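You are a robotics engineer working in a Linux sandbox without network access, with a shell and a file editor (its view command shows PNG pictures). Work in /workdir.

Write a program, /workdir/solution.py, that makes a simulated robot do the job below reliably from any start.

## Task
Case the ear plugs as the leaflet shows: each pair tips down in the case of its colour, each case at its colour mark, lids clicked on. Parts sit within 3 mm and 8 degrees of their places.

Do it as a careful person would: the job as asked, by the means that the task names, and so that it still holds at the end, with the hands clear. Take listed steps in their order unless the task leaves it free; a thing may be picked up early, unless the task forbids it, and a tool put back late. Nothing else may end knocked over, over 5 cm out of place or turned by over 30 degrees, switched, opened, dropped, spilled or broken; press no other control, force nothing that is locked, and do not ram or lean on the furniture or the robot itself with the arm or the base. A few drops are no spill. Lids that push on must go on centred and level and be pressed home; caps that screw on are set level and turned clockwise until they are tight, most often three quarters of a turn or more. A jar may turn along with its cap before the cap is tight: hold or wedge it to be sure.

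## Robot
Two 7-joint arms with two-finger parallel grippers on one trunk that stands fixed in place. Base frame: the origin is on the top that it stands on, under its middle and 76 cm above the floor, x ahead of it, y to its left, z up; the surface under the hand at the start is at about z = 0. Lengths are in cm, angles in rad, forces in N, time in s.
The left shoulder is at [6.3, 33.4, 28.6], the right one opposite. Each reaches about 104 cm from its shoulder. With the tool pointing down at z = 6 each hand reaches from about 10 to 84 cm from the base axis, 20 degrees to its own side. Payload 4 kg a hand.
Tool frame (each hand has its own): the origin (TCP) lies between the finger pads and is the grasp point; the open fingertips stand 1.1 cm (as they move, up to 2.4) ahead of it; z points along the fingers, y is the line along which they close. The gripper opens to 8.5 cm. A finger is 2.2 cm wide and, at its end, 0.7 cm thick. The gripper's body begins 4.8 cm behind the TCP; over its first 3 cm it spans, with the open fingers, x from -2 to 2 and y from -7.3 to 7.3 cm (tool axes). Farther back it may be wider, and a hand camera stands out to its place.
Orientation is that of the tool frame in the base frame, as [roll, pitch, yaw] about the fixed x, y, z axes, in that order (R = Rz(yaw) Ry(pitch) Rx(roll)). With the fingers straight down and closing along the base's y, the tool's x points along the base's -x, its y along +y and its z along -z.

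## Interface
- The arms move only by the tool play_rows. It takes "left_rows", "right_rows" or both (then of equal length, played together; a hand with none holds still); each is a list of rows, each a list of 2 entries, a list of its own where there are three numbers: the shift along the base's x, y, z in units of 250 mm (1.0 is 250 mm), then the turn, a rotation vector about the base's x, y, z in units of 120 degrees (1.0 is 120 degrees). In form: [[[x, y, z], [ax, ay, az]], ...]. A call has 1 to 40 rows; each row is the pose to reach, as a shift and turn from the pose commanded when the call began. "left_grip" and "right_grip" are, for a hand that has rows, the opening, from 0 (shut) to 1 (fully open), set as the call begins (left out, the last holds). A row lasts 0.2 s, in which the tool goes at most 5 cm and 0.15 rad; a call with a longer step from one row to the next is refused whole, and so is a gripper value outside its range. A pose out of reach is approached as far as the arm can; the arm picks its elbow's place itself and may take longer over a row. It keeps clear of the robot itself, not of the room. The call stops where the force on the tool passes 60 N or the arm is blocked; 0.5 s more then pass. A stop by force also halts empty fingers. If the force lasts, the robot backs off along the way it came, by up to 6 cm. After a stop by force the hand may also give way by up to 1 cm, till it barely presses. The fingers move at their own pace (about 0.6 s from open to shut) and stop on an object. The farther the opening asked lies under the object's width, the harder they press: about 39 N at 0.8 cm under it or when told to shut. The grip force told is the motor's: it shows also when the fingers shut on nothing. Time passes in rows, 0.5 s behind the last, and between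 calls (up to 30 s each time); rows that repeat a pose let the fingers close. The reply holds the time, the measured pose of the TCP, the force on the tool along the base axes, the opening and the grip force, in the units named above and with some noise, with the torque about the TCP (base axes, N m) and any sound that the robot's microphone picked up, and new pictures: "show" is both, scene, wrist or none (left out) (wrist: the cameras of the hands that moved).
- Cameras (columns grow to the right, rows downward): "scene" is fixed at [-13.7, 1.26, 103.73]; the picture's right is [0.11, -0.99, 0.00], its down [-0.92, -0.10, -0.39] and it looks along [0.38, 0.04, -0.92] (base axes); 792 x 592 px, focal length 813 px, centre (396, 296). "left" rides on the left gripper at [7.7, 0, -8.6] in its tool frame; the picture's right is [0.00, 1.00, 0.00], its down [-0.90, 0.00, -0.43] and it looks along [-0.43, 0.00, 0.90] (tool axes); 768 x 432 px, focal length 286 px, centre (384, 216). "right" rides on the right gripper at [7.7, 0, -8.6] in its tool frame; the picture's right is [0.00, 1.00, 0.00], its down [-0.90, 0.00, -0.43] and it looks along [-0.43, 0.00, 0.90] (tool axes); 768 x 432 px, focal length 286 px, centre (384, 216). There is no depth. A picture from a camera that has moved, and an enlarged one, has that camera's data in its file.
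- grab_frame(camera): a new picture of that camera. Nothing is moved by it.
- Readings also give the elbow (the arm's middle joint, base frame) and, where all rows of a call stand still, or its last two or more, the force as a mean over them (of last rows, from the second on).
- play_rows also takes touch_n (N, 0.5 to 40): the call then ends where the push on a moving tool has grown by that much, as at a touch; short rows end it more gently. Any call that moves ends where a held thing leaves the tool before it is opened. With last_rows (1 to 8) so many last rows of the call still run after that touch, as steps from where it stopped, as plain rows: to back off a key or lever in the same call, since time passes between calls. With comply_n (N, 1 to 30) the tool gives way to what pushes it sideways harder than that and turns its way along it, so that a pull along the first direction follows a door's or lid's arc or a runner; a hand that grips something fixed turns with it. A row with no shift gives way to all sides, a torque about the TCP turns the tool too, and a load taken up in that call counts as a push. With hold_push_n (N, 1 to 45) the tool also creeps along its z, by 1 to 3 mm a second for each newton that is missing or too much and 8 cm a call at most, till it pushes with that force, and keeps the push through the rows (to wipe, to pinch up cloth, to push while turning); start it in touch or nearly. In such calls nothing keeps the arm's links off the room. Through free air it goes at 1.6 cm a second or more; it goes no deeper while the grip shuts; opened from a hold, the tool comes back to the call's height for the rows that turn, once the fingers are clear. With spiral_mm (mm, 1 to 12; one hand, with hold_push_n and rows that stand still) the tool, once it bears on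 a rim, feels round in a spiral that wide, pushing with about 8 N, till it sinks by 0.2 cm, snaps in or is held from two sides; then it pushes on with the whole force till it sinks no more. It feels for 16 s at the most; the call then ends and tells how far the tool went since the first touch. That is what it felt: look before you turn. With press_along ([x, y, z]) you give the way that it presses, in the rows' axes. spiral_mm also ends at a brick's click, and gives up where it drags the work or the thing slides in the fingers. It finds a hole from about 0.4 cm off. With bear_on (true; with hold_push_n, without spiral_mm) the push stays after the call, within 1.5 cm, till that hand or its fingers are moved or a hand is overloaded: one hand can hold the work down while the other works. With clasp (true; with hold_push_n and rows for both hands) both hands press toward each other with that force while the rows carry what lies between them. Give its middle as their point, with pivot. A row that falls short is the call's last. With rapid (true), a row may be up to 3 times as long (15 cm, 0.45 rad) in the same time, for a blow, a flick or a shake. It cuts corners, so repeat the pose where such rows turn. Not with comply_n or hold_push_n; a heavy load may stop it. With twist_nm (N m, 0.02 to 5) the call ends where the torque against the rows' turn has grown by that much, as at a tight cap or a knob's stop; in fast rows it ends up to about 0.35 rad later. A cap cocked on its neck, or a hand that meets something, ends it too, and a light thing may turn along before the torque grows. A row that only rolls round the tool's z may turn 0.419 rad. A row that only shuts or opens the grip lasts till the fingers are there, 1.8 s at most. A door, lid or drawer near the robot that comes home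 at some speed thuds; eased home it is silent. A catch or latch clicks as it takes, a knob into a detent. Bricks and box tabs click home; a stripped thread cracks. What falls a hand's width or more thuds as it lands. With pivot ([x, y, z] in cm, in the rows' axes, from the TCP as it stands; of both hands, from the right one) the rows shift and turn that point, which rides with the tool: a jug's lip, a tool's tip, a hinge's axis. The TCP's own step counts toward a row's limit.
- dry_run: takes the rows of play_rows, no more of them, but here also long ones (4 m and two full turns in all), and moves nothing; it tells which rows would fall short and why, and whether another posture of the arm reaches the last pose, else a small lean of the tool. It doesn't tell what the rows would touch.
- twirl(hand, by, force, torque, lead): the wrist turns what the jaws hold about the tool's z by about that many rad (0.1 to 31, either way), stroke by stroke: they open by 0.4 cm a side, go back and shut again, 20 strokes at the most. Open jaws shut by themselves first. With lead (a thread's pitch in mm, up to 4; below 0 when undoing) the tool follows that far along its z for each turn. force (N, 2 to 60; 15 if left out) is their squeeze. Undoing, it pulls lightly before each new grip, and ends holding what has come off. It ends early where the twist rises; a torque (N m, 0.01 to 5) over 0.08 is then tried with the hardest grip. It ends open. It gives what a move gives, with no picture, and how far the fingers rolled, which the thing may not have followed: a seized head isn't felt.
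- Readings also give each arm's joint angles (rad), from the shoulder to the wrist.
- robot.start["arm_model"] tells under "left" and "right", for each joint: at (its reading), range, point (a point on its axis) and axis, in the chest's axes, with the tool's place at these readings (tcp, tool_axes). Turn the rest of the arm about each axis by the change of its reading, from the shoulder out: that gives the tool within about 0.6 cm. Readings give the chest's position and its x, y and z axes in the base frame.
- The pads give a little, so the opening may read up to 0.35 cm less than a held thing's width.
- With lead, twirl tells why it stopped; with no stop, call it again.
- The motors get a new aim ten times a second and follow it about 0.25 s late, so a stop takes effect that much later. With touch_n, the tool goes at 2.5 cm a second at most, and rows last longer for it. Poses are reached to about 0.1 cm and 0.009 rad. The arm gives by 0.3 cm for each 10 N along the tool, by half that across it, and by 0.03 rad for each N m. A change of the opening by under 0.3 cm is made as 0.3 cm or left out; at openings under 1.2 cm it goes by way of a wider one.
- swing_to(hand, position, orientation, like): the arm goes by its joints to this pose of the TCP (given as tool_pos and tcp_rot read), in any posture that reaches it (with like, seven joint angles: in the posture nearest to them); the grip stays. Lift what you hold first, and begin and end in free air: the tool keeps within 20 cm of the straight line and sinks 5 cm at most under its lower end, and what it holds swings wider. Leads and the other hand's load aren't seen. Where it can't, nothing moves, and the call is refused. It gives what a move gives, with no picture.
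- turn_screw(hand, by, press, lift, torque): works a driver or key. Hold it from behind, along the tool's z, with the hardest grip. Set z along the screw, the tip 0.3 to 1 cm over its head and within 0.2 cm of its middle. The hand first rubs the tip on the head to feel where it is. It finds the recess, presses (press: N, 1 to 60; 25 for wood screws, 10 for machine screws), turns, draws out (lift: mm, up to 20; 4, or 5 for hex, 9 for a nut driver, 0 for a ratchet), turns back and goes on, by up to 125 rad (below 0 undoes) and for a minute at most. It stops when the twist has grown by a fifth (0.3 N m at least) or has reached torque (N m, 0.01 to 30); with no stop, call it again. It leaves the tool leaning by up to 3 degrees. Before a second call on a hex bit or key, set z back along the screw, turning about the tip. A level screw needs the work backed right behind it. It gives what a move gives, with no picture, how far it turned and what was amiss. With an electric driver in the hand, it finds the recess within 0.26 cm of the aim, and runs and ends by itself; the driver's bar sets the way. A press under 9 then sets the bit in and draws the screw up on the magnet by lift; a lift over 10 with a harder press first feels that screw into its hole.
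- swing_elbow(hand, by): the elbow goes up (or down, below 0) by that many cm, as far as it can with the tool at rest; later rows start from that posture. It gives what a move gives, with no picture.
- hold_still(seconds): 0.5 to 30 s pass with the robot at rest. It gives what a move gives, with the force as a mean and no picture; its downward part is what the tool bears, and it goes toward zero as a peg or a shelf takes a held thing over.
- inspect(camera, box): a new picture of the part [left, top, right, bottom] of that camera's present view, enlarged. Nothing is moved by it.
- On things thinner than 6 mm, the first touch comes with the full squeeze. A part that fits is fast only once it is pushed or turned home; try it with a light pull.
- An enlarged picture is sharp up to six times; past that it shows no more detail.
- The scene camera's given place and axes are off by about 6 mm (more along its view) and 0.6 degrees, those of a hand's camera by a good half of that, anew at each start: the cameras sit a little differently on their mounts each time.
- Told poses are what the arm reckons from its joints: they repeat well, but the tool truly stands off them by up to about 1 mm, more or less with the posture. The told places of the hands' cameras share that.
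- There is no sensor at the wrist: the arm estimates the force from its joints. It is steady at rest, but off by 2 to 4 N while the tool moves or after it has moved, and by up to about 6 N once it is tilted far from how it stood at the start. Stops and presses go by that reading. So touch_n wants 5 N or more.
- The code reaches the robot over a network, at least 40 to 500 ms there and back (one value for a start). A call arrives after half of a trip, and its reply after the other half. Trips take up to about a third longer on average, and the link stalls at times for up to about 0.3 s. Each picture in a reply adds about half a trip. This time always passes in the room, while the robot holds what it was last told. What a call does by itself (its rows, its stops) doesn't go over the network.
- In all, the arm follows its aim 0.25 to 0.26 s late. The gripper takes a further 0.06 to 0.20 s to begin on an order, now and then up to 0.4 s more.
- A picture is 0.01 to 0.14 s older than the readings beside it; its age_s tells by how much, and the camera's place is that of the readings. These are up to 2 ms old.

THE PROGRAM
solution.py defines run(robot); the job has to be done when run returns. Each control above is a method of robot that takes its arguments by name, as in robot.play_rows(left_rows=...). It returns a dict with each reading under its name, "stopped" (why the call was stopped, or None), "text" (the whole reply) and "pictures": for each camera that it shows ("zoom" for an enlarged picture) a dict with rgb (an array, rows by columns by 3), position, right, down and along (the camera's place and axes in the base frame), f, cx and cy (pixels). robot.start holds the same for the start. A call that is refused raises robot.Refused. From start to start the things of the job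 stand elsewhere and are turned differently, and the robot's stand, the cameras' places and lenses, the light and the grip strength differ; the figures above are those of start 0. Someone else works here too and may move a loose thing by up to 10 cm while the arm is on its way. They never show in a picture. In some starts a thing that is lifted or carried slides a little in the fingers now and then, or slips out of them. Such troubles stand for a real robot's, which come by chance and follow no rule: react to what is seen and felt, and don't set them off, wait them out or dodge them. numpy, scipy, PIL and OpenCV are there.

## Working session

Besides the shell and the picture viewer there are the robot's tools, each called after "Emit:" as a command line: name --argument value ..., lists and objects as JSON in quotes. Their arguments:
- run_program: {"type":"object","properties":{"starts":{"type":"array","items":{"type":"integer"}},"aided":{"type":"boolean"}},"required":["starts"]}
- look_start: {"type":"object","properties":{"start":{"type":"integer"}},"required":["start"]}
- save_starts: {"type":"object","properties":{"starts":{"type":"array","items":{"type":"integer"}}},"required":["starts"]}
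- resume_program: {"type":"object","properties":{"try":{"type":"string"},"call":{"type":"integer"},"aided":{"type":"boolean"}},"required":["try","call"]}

Start 0 reads:
time: 0.0
left_tool_pos: [44.96, 43.79, 32.61]
left_tcp_rot: [3.14, 0.001, -3.142]
left_contact_force: [0.0, 0.0, 0.0]
left_ft_torque: [0.0, 0.0, 0.0]
left_grip_width: 8.51
left_grasp_force: 0.0
left_joint angles: [0.592, 0.389, 1.253, 1.564, -0.37, 1.457, -2.461]
left_elbow: [20.2, 24.59, 67.32]
right_tool_pos: [37.52, -2.37, 27.71]
right_tcp_rot: [3.14, 0.0, 3.14]
right_contact_force: [0.0, 0.0, 0.0]
right_ft_torque: [0.0, 0.0, 0.0]
right_grip_width: 8.51
right_grasp_force: 0.1
right_joint angles: [0.709, 0.344, -0.082, 1.539, 0.028, 1.26, 2.347]
right_elbow: [17.1, -24.21, 68.2]
chest position: [-0.02, 0.0, 28.57]
chest axes: [[1.0, -0.0002, 0.0], [0.0002, 1.0, 0.0], [0.0, 0.0, 1.0]]
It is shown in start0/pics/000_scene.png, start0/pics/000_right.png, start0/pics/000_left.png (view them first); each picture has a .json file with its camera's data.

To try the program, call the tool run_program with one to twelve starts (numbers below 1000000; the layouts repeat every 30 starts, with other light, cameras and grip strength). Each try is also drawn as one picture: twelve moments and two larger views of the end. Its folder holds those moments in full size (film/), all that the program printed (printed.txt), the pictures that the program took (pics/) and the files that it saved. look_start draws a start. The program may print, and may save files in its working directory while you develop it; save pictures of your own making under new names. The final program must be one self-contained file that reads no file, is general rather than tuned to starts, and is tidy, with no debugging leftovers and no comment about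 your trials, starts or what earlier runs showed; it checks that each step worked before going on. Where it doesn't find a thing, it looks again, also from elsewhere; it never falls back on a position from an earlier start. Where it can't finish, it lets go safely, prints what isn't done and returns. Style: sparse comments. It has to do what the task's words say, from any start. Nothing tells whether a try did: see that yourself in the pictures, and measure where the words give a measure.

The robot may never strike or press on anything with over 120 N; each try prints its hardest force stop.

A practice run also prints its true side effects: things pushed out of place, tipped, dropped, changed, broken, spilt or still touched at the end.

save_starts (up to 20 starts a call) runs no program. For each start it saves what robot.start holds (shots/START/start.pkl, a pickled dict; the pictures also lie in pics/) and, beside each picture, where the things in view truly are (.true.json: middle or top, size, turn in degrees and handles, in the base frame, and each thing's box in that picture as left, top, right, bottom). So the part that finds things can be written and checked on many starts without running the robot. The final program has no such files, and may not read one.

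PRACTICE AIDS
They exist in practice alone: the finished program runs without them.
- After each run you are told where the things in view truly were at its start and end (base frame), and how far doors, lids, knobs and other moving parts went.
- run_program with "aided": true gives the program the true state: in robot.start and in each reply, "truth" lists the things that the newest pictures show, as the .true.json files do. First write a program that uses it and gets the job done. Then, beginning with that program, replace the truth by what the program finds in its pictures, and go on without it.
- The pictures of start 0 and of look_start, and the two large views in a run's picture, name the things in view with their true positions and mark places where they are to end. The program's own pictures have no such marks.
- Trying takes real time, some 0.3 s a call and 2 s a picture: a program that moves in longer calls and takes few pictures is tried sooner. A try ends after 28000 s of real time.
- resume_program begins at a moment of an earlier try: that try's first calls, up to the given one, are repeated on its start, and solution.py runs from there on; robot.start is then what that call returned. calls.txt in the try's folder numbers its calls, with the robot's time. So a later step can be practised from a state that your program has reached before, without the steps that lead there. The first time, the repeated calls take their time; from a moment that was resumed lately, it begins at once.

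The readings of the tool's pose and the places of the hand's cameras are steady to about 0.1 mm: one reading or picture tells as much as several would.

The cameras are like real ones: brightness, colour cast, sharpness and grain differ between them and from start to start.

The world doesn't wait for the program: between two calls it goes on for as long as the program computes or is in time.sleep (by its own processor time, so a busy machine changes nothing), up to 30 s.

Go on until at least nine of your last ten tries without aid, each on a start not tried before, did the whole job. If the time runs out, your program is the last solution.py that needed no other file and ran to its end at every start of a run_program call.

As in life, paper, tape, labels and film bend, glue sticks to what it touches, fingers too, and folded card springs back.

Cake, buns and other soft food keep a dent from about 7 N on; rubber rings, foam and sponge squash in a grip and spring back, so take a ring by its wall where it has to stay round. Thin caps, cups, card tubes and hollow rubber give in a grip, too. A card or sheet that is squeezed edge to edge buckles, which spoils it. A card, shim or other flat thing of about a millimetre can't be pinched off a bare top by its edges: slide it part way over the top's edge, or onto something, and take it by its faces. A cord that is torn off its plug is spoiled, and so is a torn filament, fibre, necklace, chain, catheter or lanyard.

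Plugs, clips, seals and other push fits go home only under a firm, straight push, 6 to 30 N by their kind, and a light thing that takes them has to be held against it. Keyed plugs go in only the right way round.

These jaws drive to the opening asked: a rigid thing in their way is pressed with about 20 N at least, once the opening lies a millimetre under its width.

```bash
cd /workdir; ls -laR . | head -50; cat start0/pics/*.json; nproc; python3 -V
```

```text
.:
total 16
drwxr-xr-x  4 agent agent 4096 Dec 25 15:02 .
drwxr-xr-x 22 root  root  4096 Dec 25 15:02 ..
drwxr-xr-x  2 agent agent 4096 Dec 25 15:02 pics
drwxr-xr-x  3 agent agent 4096 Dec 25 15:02 start0

./pics:
total 8
drwxr-xr-x 2 agent agent 4096 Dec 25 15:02 .
drwxr-xr-x 4 agent agent 4096 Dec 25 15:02 ..

./start0:
total 12
drwxr-xr-x 3 agent agent 4096 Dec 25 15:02 .
drwxr-xr-x 4 agent agent 4096 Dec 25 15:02 ..
drwxr-xr-x 2 agent agent 4096 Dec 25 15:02 pics

./start0/pics:
total 1568
drwxr-xr-x 2 agent agent   4096 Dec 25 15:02 .
drwxr-xr-x 3 agent agent   4096 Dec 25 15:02 ..
-rw-r--r-- 1 agent agent    189 Jan  1  1970 000_left.json
-rw-r--r-- 1 agent agent 431282 Jan  1  1970 000_left.png
-rw-r--r-- 1 agent agent    191 Jan  1  1970 000_right.json
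-rw-r--r-- 1 agent agent 488136 Jan  1  1970 000_right.png
-rw-r--r-- 1 agent agent    193 Jan  1  1970 000_scene.json
-rw-r--r-- 1 agent agent 657369 Jan  1  1970 000_scene.png
{"position": [37.29, 43.81, 41.23], "right": [-0.0, 1.0, 0.0011], "down": [0.9021, -0.0005, 0.4316], "along": [0.4316, 0.001, -0.9021], "f": 285.5, "cx": 384.0, "cy": 216.0, "age_s": 0.116}{"position": [29.91, -2.39, 36.4], "right": [0.0006, 1.0, 0.0005], "down": [0.9029, -0.0007, 0.4298], "along": [0.4298, 0.0002, -0.9029], "f": 285.5, "cx": 384.0, "cy": 216.0, "age_s": 0.085}{"position": [-13.7, 1.26, 103.73], "right": [0.1106, -0.9939, 0.0], "down": [-0.9163, -0.102, -0.3872], "along": [0.3849, 0.0428, -0.922], "f": 813.3, "cx": 396.0, "cy": 296.0, "age_s": 0.103}2
Python 3.13.15
```

View /workdir/start0/pics/000_scene.png

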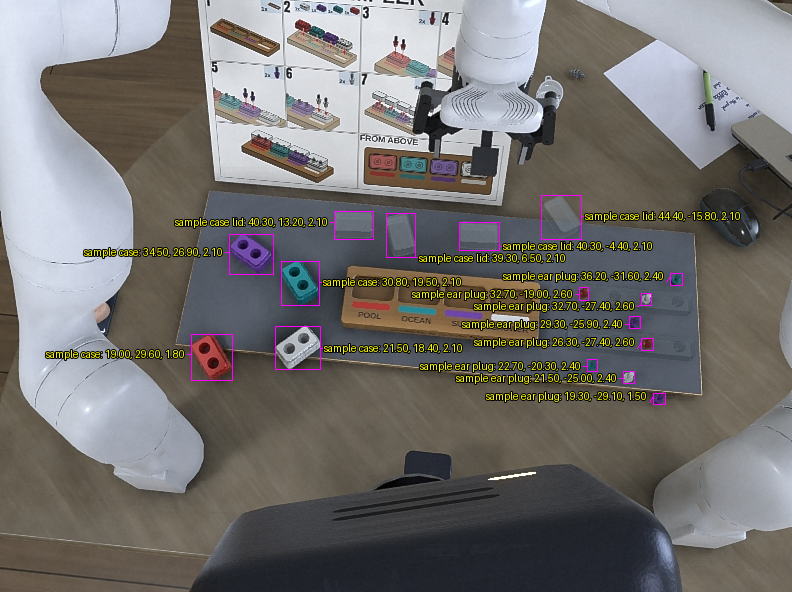

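View /workdir/start0/pics/000_right.png

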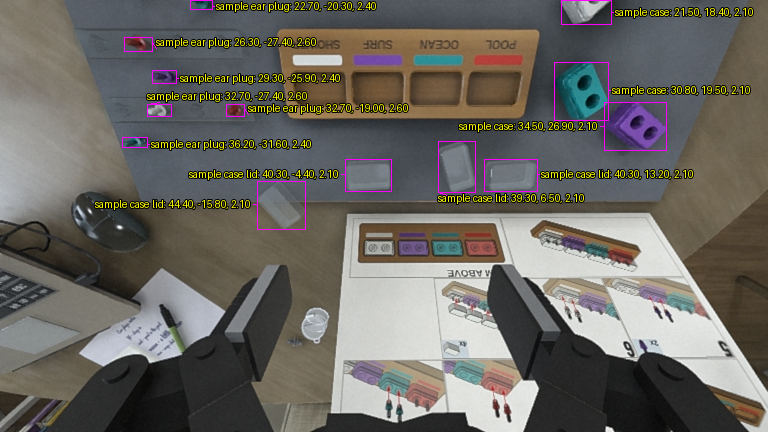

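View /workdir/start0/pics/000_left.png

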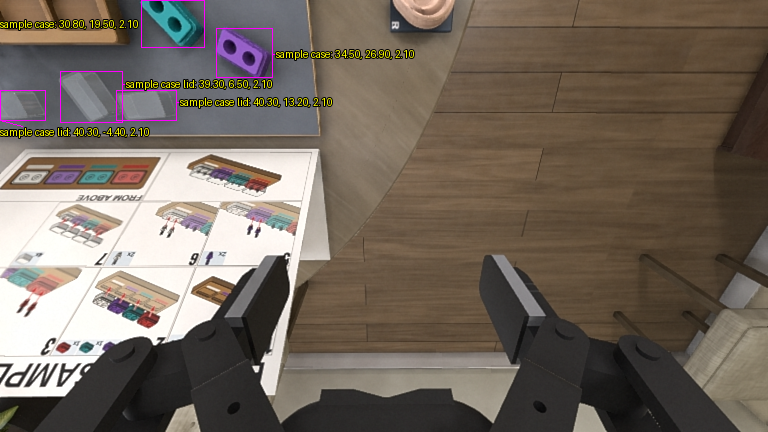

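Emit:
save_starts --starts '[0,1,2,3,4,5,6,7,8,9,10,11,12,13,14,15,16,17,18,19]'

```text
shots/0: start.pkl, pics/000_scene.true.json, pics/000_right.true.json, pics/000_left.true.json
shots/1: start.pkl, pics/000_scene.true.json, pics/000_right.true.json, pics/000_left.true.json
shots/2: start.pkl, pics/000_scene.true.json, pics/000_right.true.json, pics/000_left.true.json
shots/3: start.pkl, pics/000_scene.true.json, pics/000_right.true.json, pics/000_left.true.json
shots/4: start.pkl, pics/000_scene.true.json, pics/000_right.true.json, pics/000_left.true.json
shots/5: start.pkl, pics/000_scene.true.json, pics/000_right.true.json, pics/000_left.true.json
shots/6: start.pkl, pics/000_scene.true.json, pics/000_right.true.json, pics/000_left.true.json
shots/7: start.pkl, pics/000_scene.true.json, pics/000_right.true.json, pics/000_left.true.json
shots/8: start.pkl, pics/000_scene.true.json, pics/000_right.true.json, pics/000_left.true.json
shots/9: start.pkl, pics/000_scene.true.json, pics/000_right.true.json, pics/000_left.true.json
shots/10: start.pkl, pics/000_scene.true.json, pics/000_right.true.json, pics/000_left.true.json
shots/11: start.pkl, pics/000_scene.true.json, pics/000_right.true.json, pics/000_left.true.json
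shots/12: start.pkl, pics/000_scene.true.json, pics/000_right.true.json, pics/000_left.true.json
shots/13: start.pkl, pics/000_scene.true.json, pics/000_right.true.json, pics/000_left.true.json
shots/14: start.pkl, pics/000_scene.true.json, pics/000_right.true.json, pics/000_left.true.json
shots/15: start.pkl, pics/000_scene.true.json, pics/000_right.true.json, pics/000_left.true.json
shots/16: start.pkl, pics/000_scene.true.json, pics/000_right.true.json, pics/000_left.true.json
shots/17: start.pkl, pics/000_scene.true.json, pics/000_right.true.json, pics/000_left.true.json
shots/18: start.pkl, pics/000_scene.true.json, pics/000_right.true.json, pics/000_left.true.json
shots/19: start.pkl, pics/000_scene.true.json, pics/000_right.true.json, pics/000_left.true.json
```

Emit:
look_start --start 1

```text
time: 0.0
left_tool_pos: [53.61, 45.06, 27.74]
left_tcp_rot: [3.141, 0.0, 3.141]
left_contact_force: [0.0, 0.0, 0.0]
left_ft_torque: [0.0, 0.0, 0.0]
left_grip_width: 8.53
left_grasp_force: 0.0
left_joint angles: [0.316, 0.583, 0.988, 1.382, -0.483, 1.428, -2.482]
left_elbow: [28.7, 26.39, 63.39]
right_tool_pos: [37.6, -0.3, 26.58]
right_tcp_rot: [3.142, 0.0, 3.141]
right_contact_force: [0.0, 0.0, 0.0]
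right_ft_torque: [0.0, 0.0, 0.0]
right_grip_width: 8.53
right_grasp_force: 0.1
right_joint angles: [0.796, 0.382, -0.005, 1.517, 0.002, 1.243, 2.34]
right_elbow: [17.4, -22.21, 67.59]
chest position: [0.01, 0.0, 28.58]
chest axes: [[1.0, 0.0, 0.0], [0.0, 1.0, 0.0], [0.0, 0.0, 1.0]]
pictures: runs/002_start1/pics/000_scene.png, runs/002_start1/pics/000_right.png, runs/002_start1/pics/000_left.png
```

```bash
cd /workdir; ls -R shots/0; cat shots/0/pics/000_scene.true.json; echo; python3 -c "
import pickle
s=pickle.load(open('shots/0/start.pkl','rb'))
for k,v in s.items():
    if k=='pictures': print(k,{c:list(p.keys()) for c,p in v.items()})
    else: print(k,v)
"
```

```text
shots/0:
pics
start.pkl

shots/0/pics:
000_left.json
000_left.png
000_left.true.json
000_right.json
000_right.png
000_right.true.json
000_scene.json
000_scene.png
000_scene.true.json
{"time_s": 0.0, "things": [{"name": "sample case", "centre": [19.0, 29.6, 1.8], "size": [5.4, 3.2, 2.3], "yaw": -142.0, "tilt": 12, "foot_top_z": [0.0, 3.5], "box": [191, 334, 232, 380]}, {"name": "sample ear plug", "centre": [26.3, -27.4, 2.6], "size": [1.2, 1.2, 3.0], "yaw": -90.0, "tilt": 0, "foot_top_z": [1.1, 4.1], "box": [641, 338, 653, 350]}, {"name": "sample ear plug", "centre": [32.7, -19.0, 2.6], "size": [1.2, 1.2, 3.0], "yaw": -90.0, "tilt": 0, "foot_top_z": [1.1, 4.1], "box": [579, 287, 588, 300]}, {"name": "sample case", "centre": [30.8, 19.5, 2.1], "size": [5.4, 3.2, 2.3], "yaw": 38.0, "tilt": 0, "foot_top_z": [0.9, 3.2], "box": [281, 261, 319, 305]}, {"name": "sample ear plug", "centre": [22.7, -20.3, 2.4], "size": [1.2, 1.2, 3.0], "yaw": -78.0, "tilt": 0, "foot_top_z": [0.9, 3.9], "box": [587, 359, 597, 371]}, {"name": "sample ear plug", "centre": [36.2, -31.6, 2.4], "size": [1.2, 1.2, 3.0], "yaw": 18.0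, "tilt": 0, "foot_top_z": [0.9, 3.9], "box": [670, 273, 682, 285]}, {"name": "sample case", "centre": [34.5, 26.9, 2.1], "size": [5.4, 3.2, 2.3], "yaw": -121.0, "tilt": 0, "foot_top_z": [0.9, 3.2], "box": [229, 234, 273, 274]}, {"name": "sample ear plug", "centre": [19.3, -29.1, 1.5], "size": [1.2, 1.2, 3.0], "yaw": 32.0, "tilt": 0, "foot_top_z": [0.0, 3.0], "box": [653, 393, 665, 404]}, {"name": "sample ear plug", "centre": [29.3, -25.9, 2.4], "size": [1.2, 1.2, 3.0], "yaw": -53.0, "tilt": 0, "foot_top_z": [0.9, 3.9], "box": [629, 316, 640, 328]}, {"name": "sample case", "centre": [21.5, 18.4, 2.1], "size": [5.4, 3.2, 2.3], "yaw": 134.0, "tilt": 0, "foot_top_z": [0.9, 3.2], "box": [275, 326, 320, 369]}, {"name": "sample ear plug", "centre": [21.5, -25.0, 2.4], "size": [1.2, 1.2, 3.0], "yaw": -26.0, "tilt": 0, "foot_top_z": [0.9, 3.9], "box": [623, 371, 634, 383]}, {"name": "sample ear plug", "centre": [32.7, -27.4, 2.6], "size": [1.2, 1.2, 3.0], "yaw": -90.0, "tilt": 0, "foot_top_z": [1.1, 4.1], "box": [641, 293, 651, 305]}, {"name": "sample case lid", "centre": [40.3, 13.2, 2.1], "size": [5.4, 3.2, 2.3], "yaw": -86.0, "tilt": 0, "foot_top_z": [0.9, 3.2], "box": [334, 211, 373, 239]}, {"name": "sample case lid", "centre": [39.3, 6.5, 2.1], "size": [5.4, 3.2, 2.3], "yaw": 19.0, "tilt": 0, "foot_top_z": [0.9, 3.2], "box": [386, 213, 415, 257]}, {"name": "sample case lid", "centre": [40.3, -4.4, 2.1], "size": [5.4, 3.2, 2.3], "yaw": -87.0, "tilt": 0, "foot_top_z": [0.9, 3.2], "box": [459, 222, 499, 250]}, {"name": "sample case lid", "centre": [44.4, -15.8, 2.1], "size": [5.4, 3.2, 2.3], "yaw": -146.0, "tilt": 0, "foot_top_z": [0.9, 3.2], "box": [541, 195, 581, 239]}]}
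stopped None
text time: 0.0
left_tool_pos: [44.96, 43.79, 32.61]
left_tcp_rot: [3.14, 0.001, -3.142]
left_contact_force: [0.0, 0.0, 0.0]
left_ft_torque: [0.0, 0.0, 0.0]
left_grip_width: 8.51
left_grasp_force: 0.0
left_joint angles: [0.592, 0.389, 1.253, 1.564, -0.37, 1.457, -2.461]
left_elbow: [20.2, 24.59, 67.32]
right_tool_pos: [37.52, -2.37, 27.71]
right_tcp_rot: [3.14, 0.0, 3.14]
right_contact_force: [0.0, 0.0, 0.0]
right_ft_torque: [0.0, 0.0, 0.0]
right_grip_width: 8.51
right_grasp_force: 0.1
right_joint angles: [0.709, 0.344, -0.082, 1.539, 0.028, 1.26, 2.347]
right_elbow: [17.1, -24.21, 68.2]
chest position: [-0.02, 0.0, 28.57]
chest axes: [[1.0, -0.0002, 0.0], [0.0002, 1.0, 0.0], [0.0, 0.0, 1.0]]
time 0.0
left_tool_pos [44.96, 43.79, 32.61]
left_tcp_rot [3.14, 0.001, -3.142]
left_contact_force [0.0, 0.0, 0.0]
left_ft_torque [0.0, 0.0, 0.0]
left_grip_width 8.51
left_grasp_force 0.0
left_joint angles [0.592, 0.389, 1.253, 1.564, -0.37, 1.457, -2.461]
left_elbow [20.2, 24.59, 67.32]
right_tool_pos [37.52, -2.37, 27.71]
right_tcp_rot [3.14, 0.0, 3.14]
right_contact_force [0.0, 0.0, 0.0]
right_ft_torque [0.0, 0.0, 0.0]
right_grip_width 8.51
right_grasp_force 0.1
right_joint angles [0.709, 0.344, -0.082, 1.539, 0.028, 1.26, 2.347]
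right_elbow [17.1, -24.21, 68.2]
chest position [-0.02, 0.0, 28.57]
chest axes [[1.0, -0.0002, 0.0], [0.0002, 1.0, 0.0], [0.0, 0.0, 1.0]]
pictures {'scene': ['position', 'right', 'down', 'along', 'f', 'cx', 'cy', 'age_s', 'rgb'], 'right': ['position', 'right', 'down', 'along', 'f', 'cx', 'cy', 'age_s', 'rgb'], 'left': ['position', 'right', 'down', 'along', 'f', 'cx', 'cy', 'age_s', 'rgb']}
arm_model {'left': {'at': [0.59202, 0.38868, 1.2528, 1.56294, -0.37001, 1.45735, -2.46144], 'range': [[-3.05433, 3.05433], [-2.19911, 2.19911], [-3.05433, 3.05433], [0.03491, 2.53073], [-3.05433, 3.05433], [-2.04204, 2.04204], [-3.05433, 3.05433]], 'point': [[6.0, 33.0, -12.83], [6.3, 33.45, 0.0], [13.27, 29.53, 19.47], [20.24, 24.6, 38.71], [36.7, 37.15, 36.16], [44.89, 43.76, 34.99], [44.92, 43.77, 18.24]], 'axis': [[0.0, 0.0, -1.0], [0.558, 0.8298, 0.0], [0.3144, -0.2114, 0.9254], [-0.555, 0.7499, 0.3599], [0.7725, 0.6251, -0.1113], [-0.629, 0.7774, 0.0005], [0.0012, 0.0016, -1.0]], 'slides': [False, False, False, False, False, False, False], 'tcp': [44.94, 43.8, 4.04], 'tool_axes': [[-1.0, 0.0, -0.0012], [0.0, 1.0, 0.0016], [0.0012, 0.0016, -1.0]]}, 'right': {'at': [0.7086, 0.34313, -0.08186, 1.53851, 0.02758, 1.26083, 2.34677], 'range': [[-3.05433, 3.05433], [-2.19911, 2.19911], [-3.05433, 3.05433], [0.03491, 2.53073], [-3.05433, 3.05433], [-2.04204, 2.04204], [-3.05433, 3.05433]], 'point': [[6.0, -33.0, -12.83], [6.35, -33.41, 0.0], [12.14, -29.29, 19.82], [17.06, -24.23, 39.64], [30.52, -9.61, 33.31], [37.57, -2.4, 30.08], [37.55, -2.37, 13.34]], 'axis': [[0.0, 0.0, 1.0], [-0.6508, 0.7593, 0.0], [-0.2554, -0.2189, -0.9417], [-0.7071, 0.7066, 0.0275], [-0.6673, -0.6796, 0.3047], [-0.7133, 0.7009, 0.0013], [0.0007, -0.0011, 1.0]], 'slides': [False, False, False, False, False, False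, False], 'tcp': [37.54, -2.36, -0.87], 'tool_axes': [[-1.0, 0.0007, 0.0007], [0.0007, 1.0, 0.0011], [-0.0007, 0.0011, -1.0]]}}
```

View /workdir/runs/002_start1/pics/000_scene.png

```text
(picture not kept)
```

Emit:
save_starts --starts '[20,21,22,23,24,25,26,27,28,29]'

```text
shots/20: start.pkl, pics/000_scene.true.json, pics/000_right.true.json, pics/000_left.true.json
shots/21: start.pkl, pics/000_scene.true.json, pics/000_right.true.json, pics/000_left.true.json
shots/22: start.pkl, pics/000_scene.true.json, pics/000_right.true.json, pics/000_left.true.json
shots/23: start.pkl, pics/000_scene.true.json, pics/000_right.true.json, pics/000_left.true.json
shots/24: start.pkl, pics/000_scene.true.json, pics/000_right.true.json, pics/000_left.true.json
shots/25: start.pkl, pics/000_scene.true.json, pics/000_right.true.json, pics/000_left.true.json
shots/26: start.pkl, pics/000_scene.true.json, pics/000_right.true.json, pics/000_left.true.json
shots/27: start.pkl, pics/000_scene.true.json, pics/000_right.true.json, pics/000_left.true.json
shots/28: start.pkl, pics/000_scene.true.json, pics/000_right.true.json, pics/000_left.true.json
shots/29: start.pkl, pics/000_scene.true.json, pics/000_right.true.json, pics/000_left.true.json
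```

```bash
cd /workdir; mkdir -p v; cat > mont.py <<'E'
import sys,cv2,numpy as np
def mont(files,cols,out,scale=1.0):
    ims=[cv2.imread(f) if isinstance(f,str) else f for f in files]
    ims=[cv2.resize(i,None,fx=scale,fy=scale,interpolation=cv2.INTER_AREA if scale<1 else cv2.INTER_CUBIC) for i in ims]
    h=max(i.shape[0] for i in ims);w=max(i.shape[1] for i in ims)
    rows=(len(ims)+cols-1)//cols
    M=np.zeros((rows*h,cols*w,3),np.uint8)
    for k,i in enumerate(ims):
        r,c=divmod(k,cols);M[r*h:r*h+i.shape[0],c*w:c*w+i.shape[1]]=i
    cv2.imwrite(out,M)
if __name__=='__main__':
    mont(sys.argv[4:],int(sys.argv[2]),sys.argv[1],float(sys.argv[3]))
E
python3 mont.py v/a.png 3 0.8 shots/{0,1,2,3,4,5,6,7,8}/pics/000_scene.png
python3 mont.py v/b.png 3 0.8 shots/{9,10,11,12,13,14,15,16,17}/pics/000_scene.png

```

```text
(no output)
```

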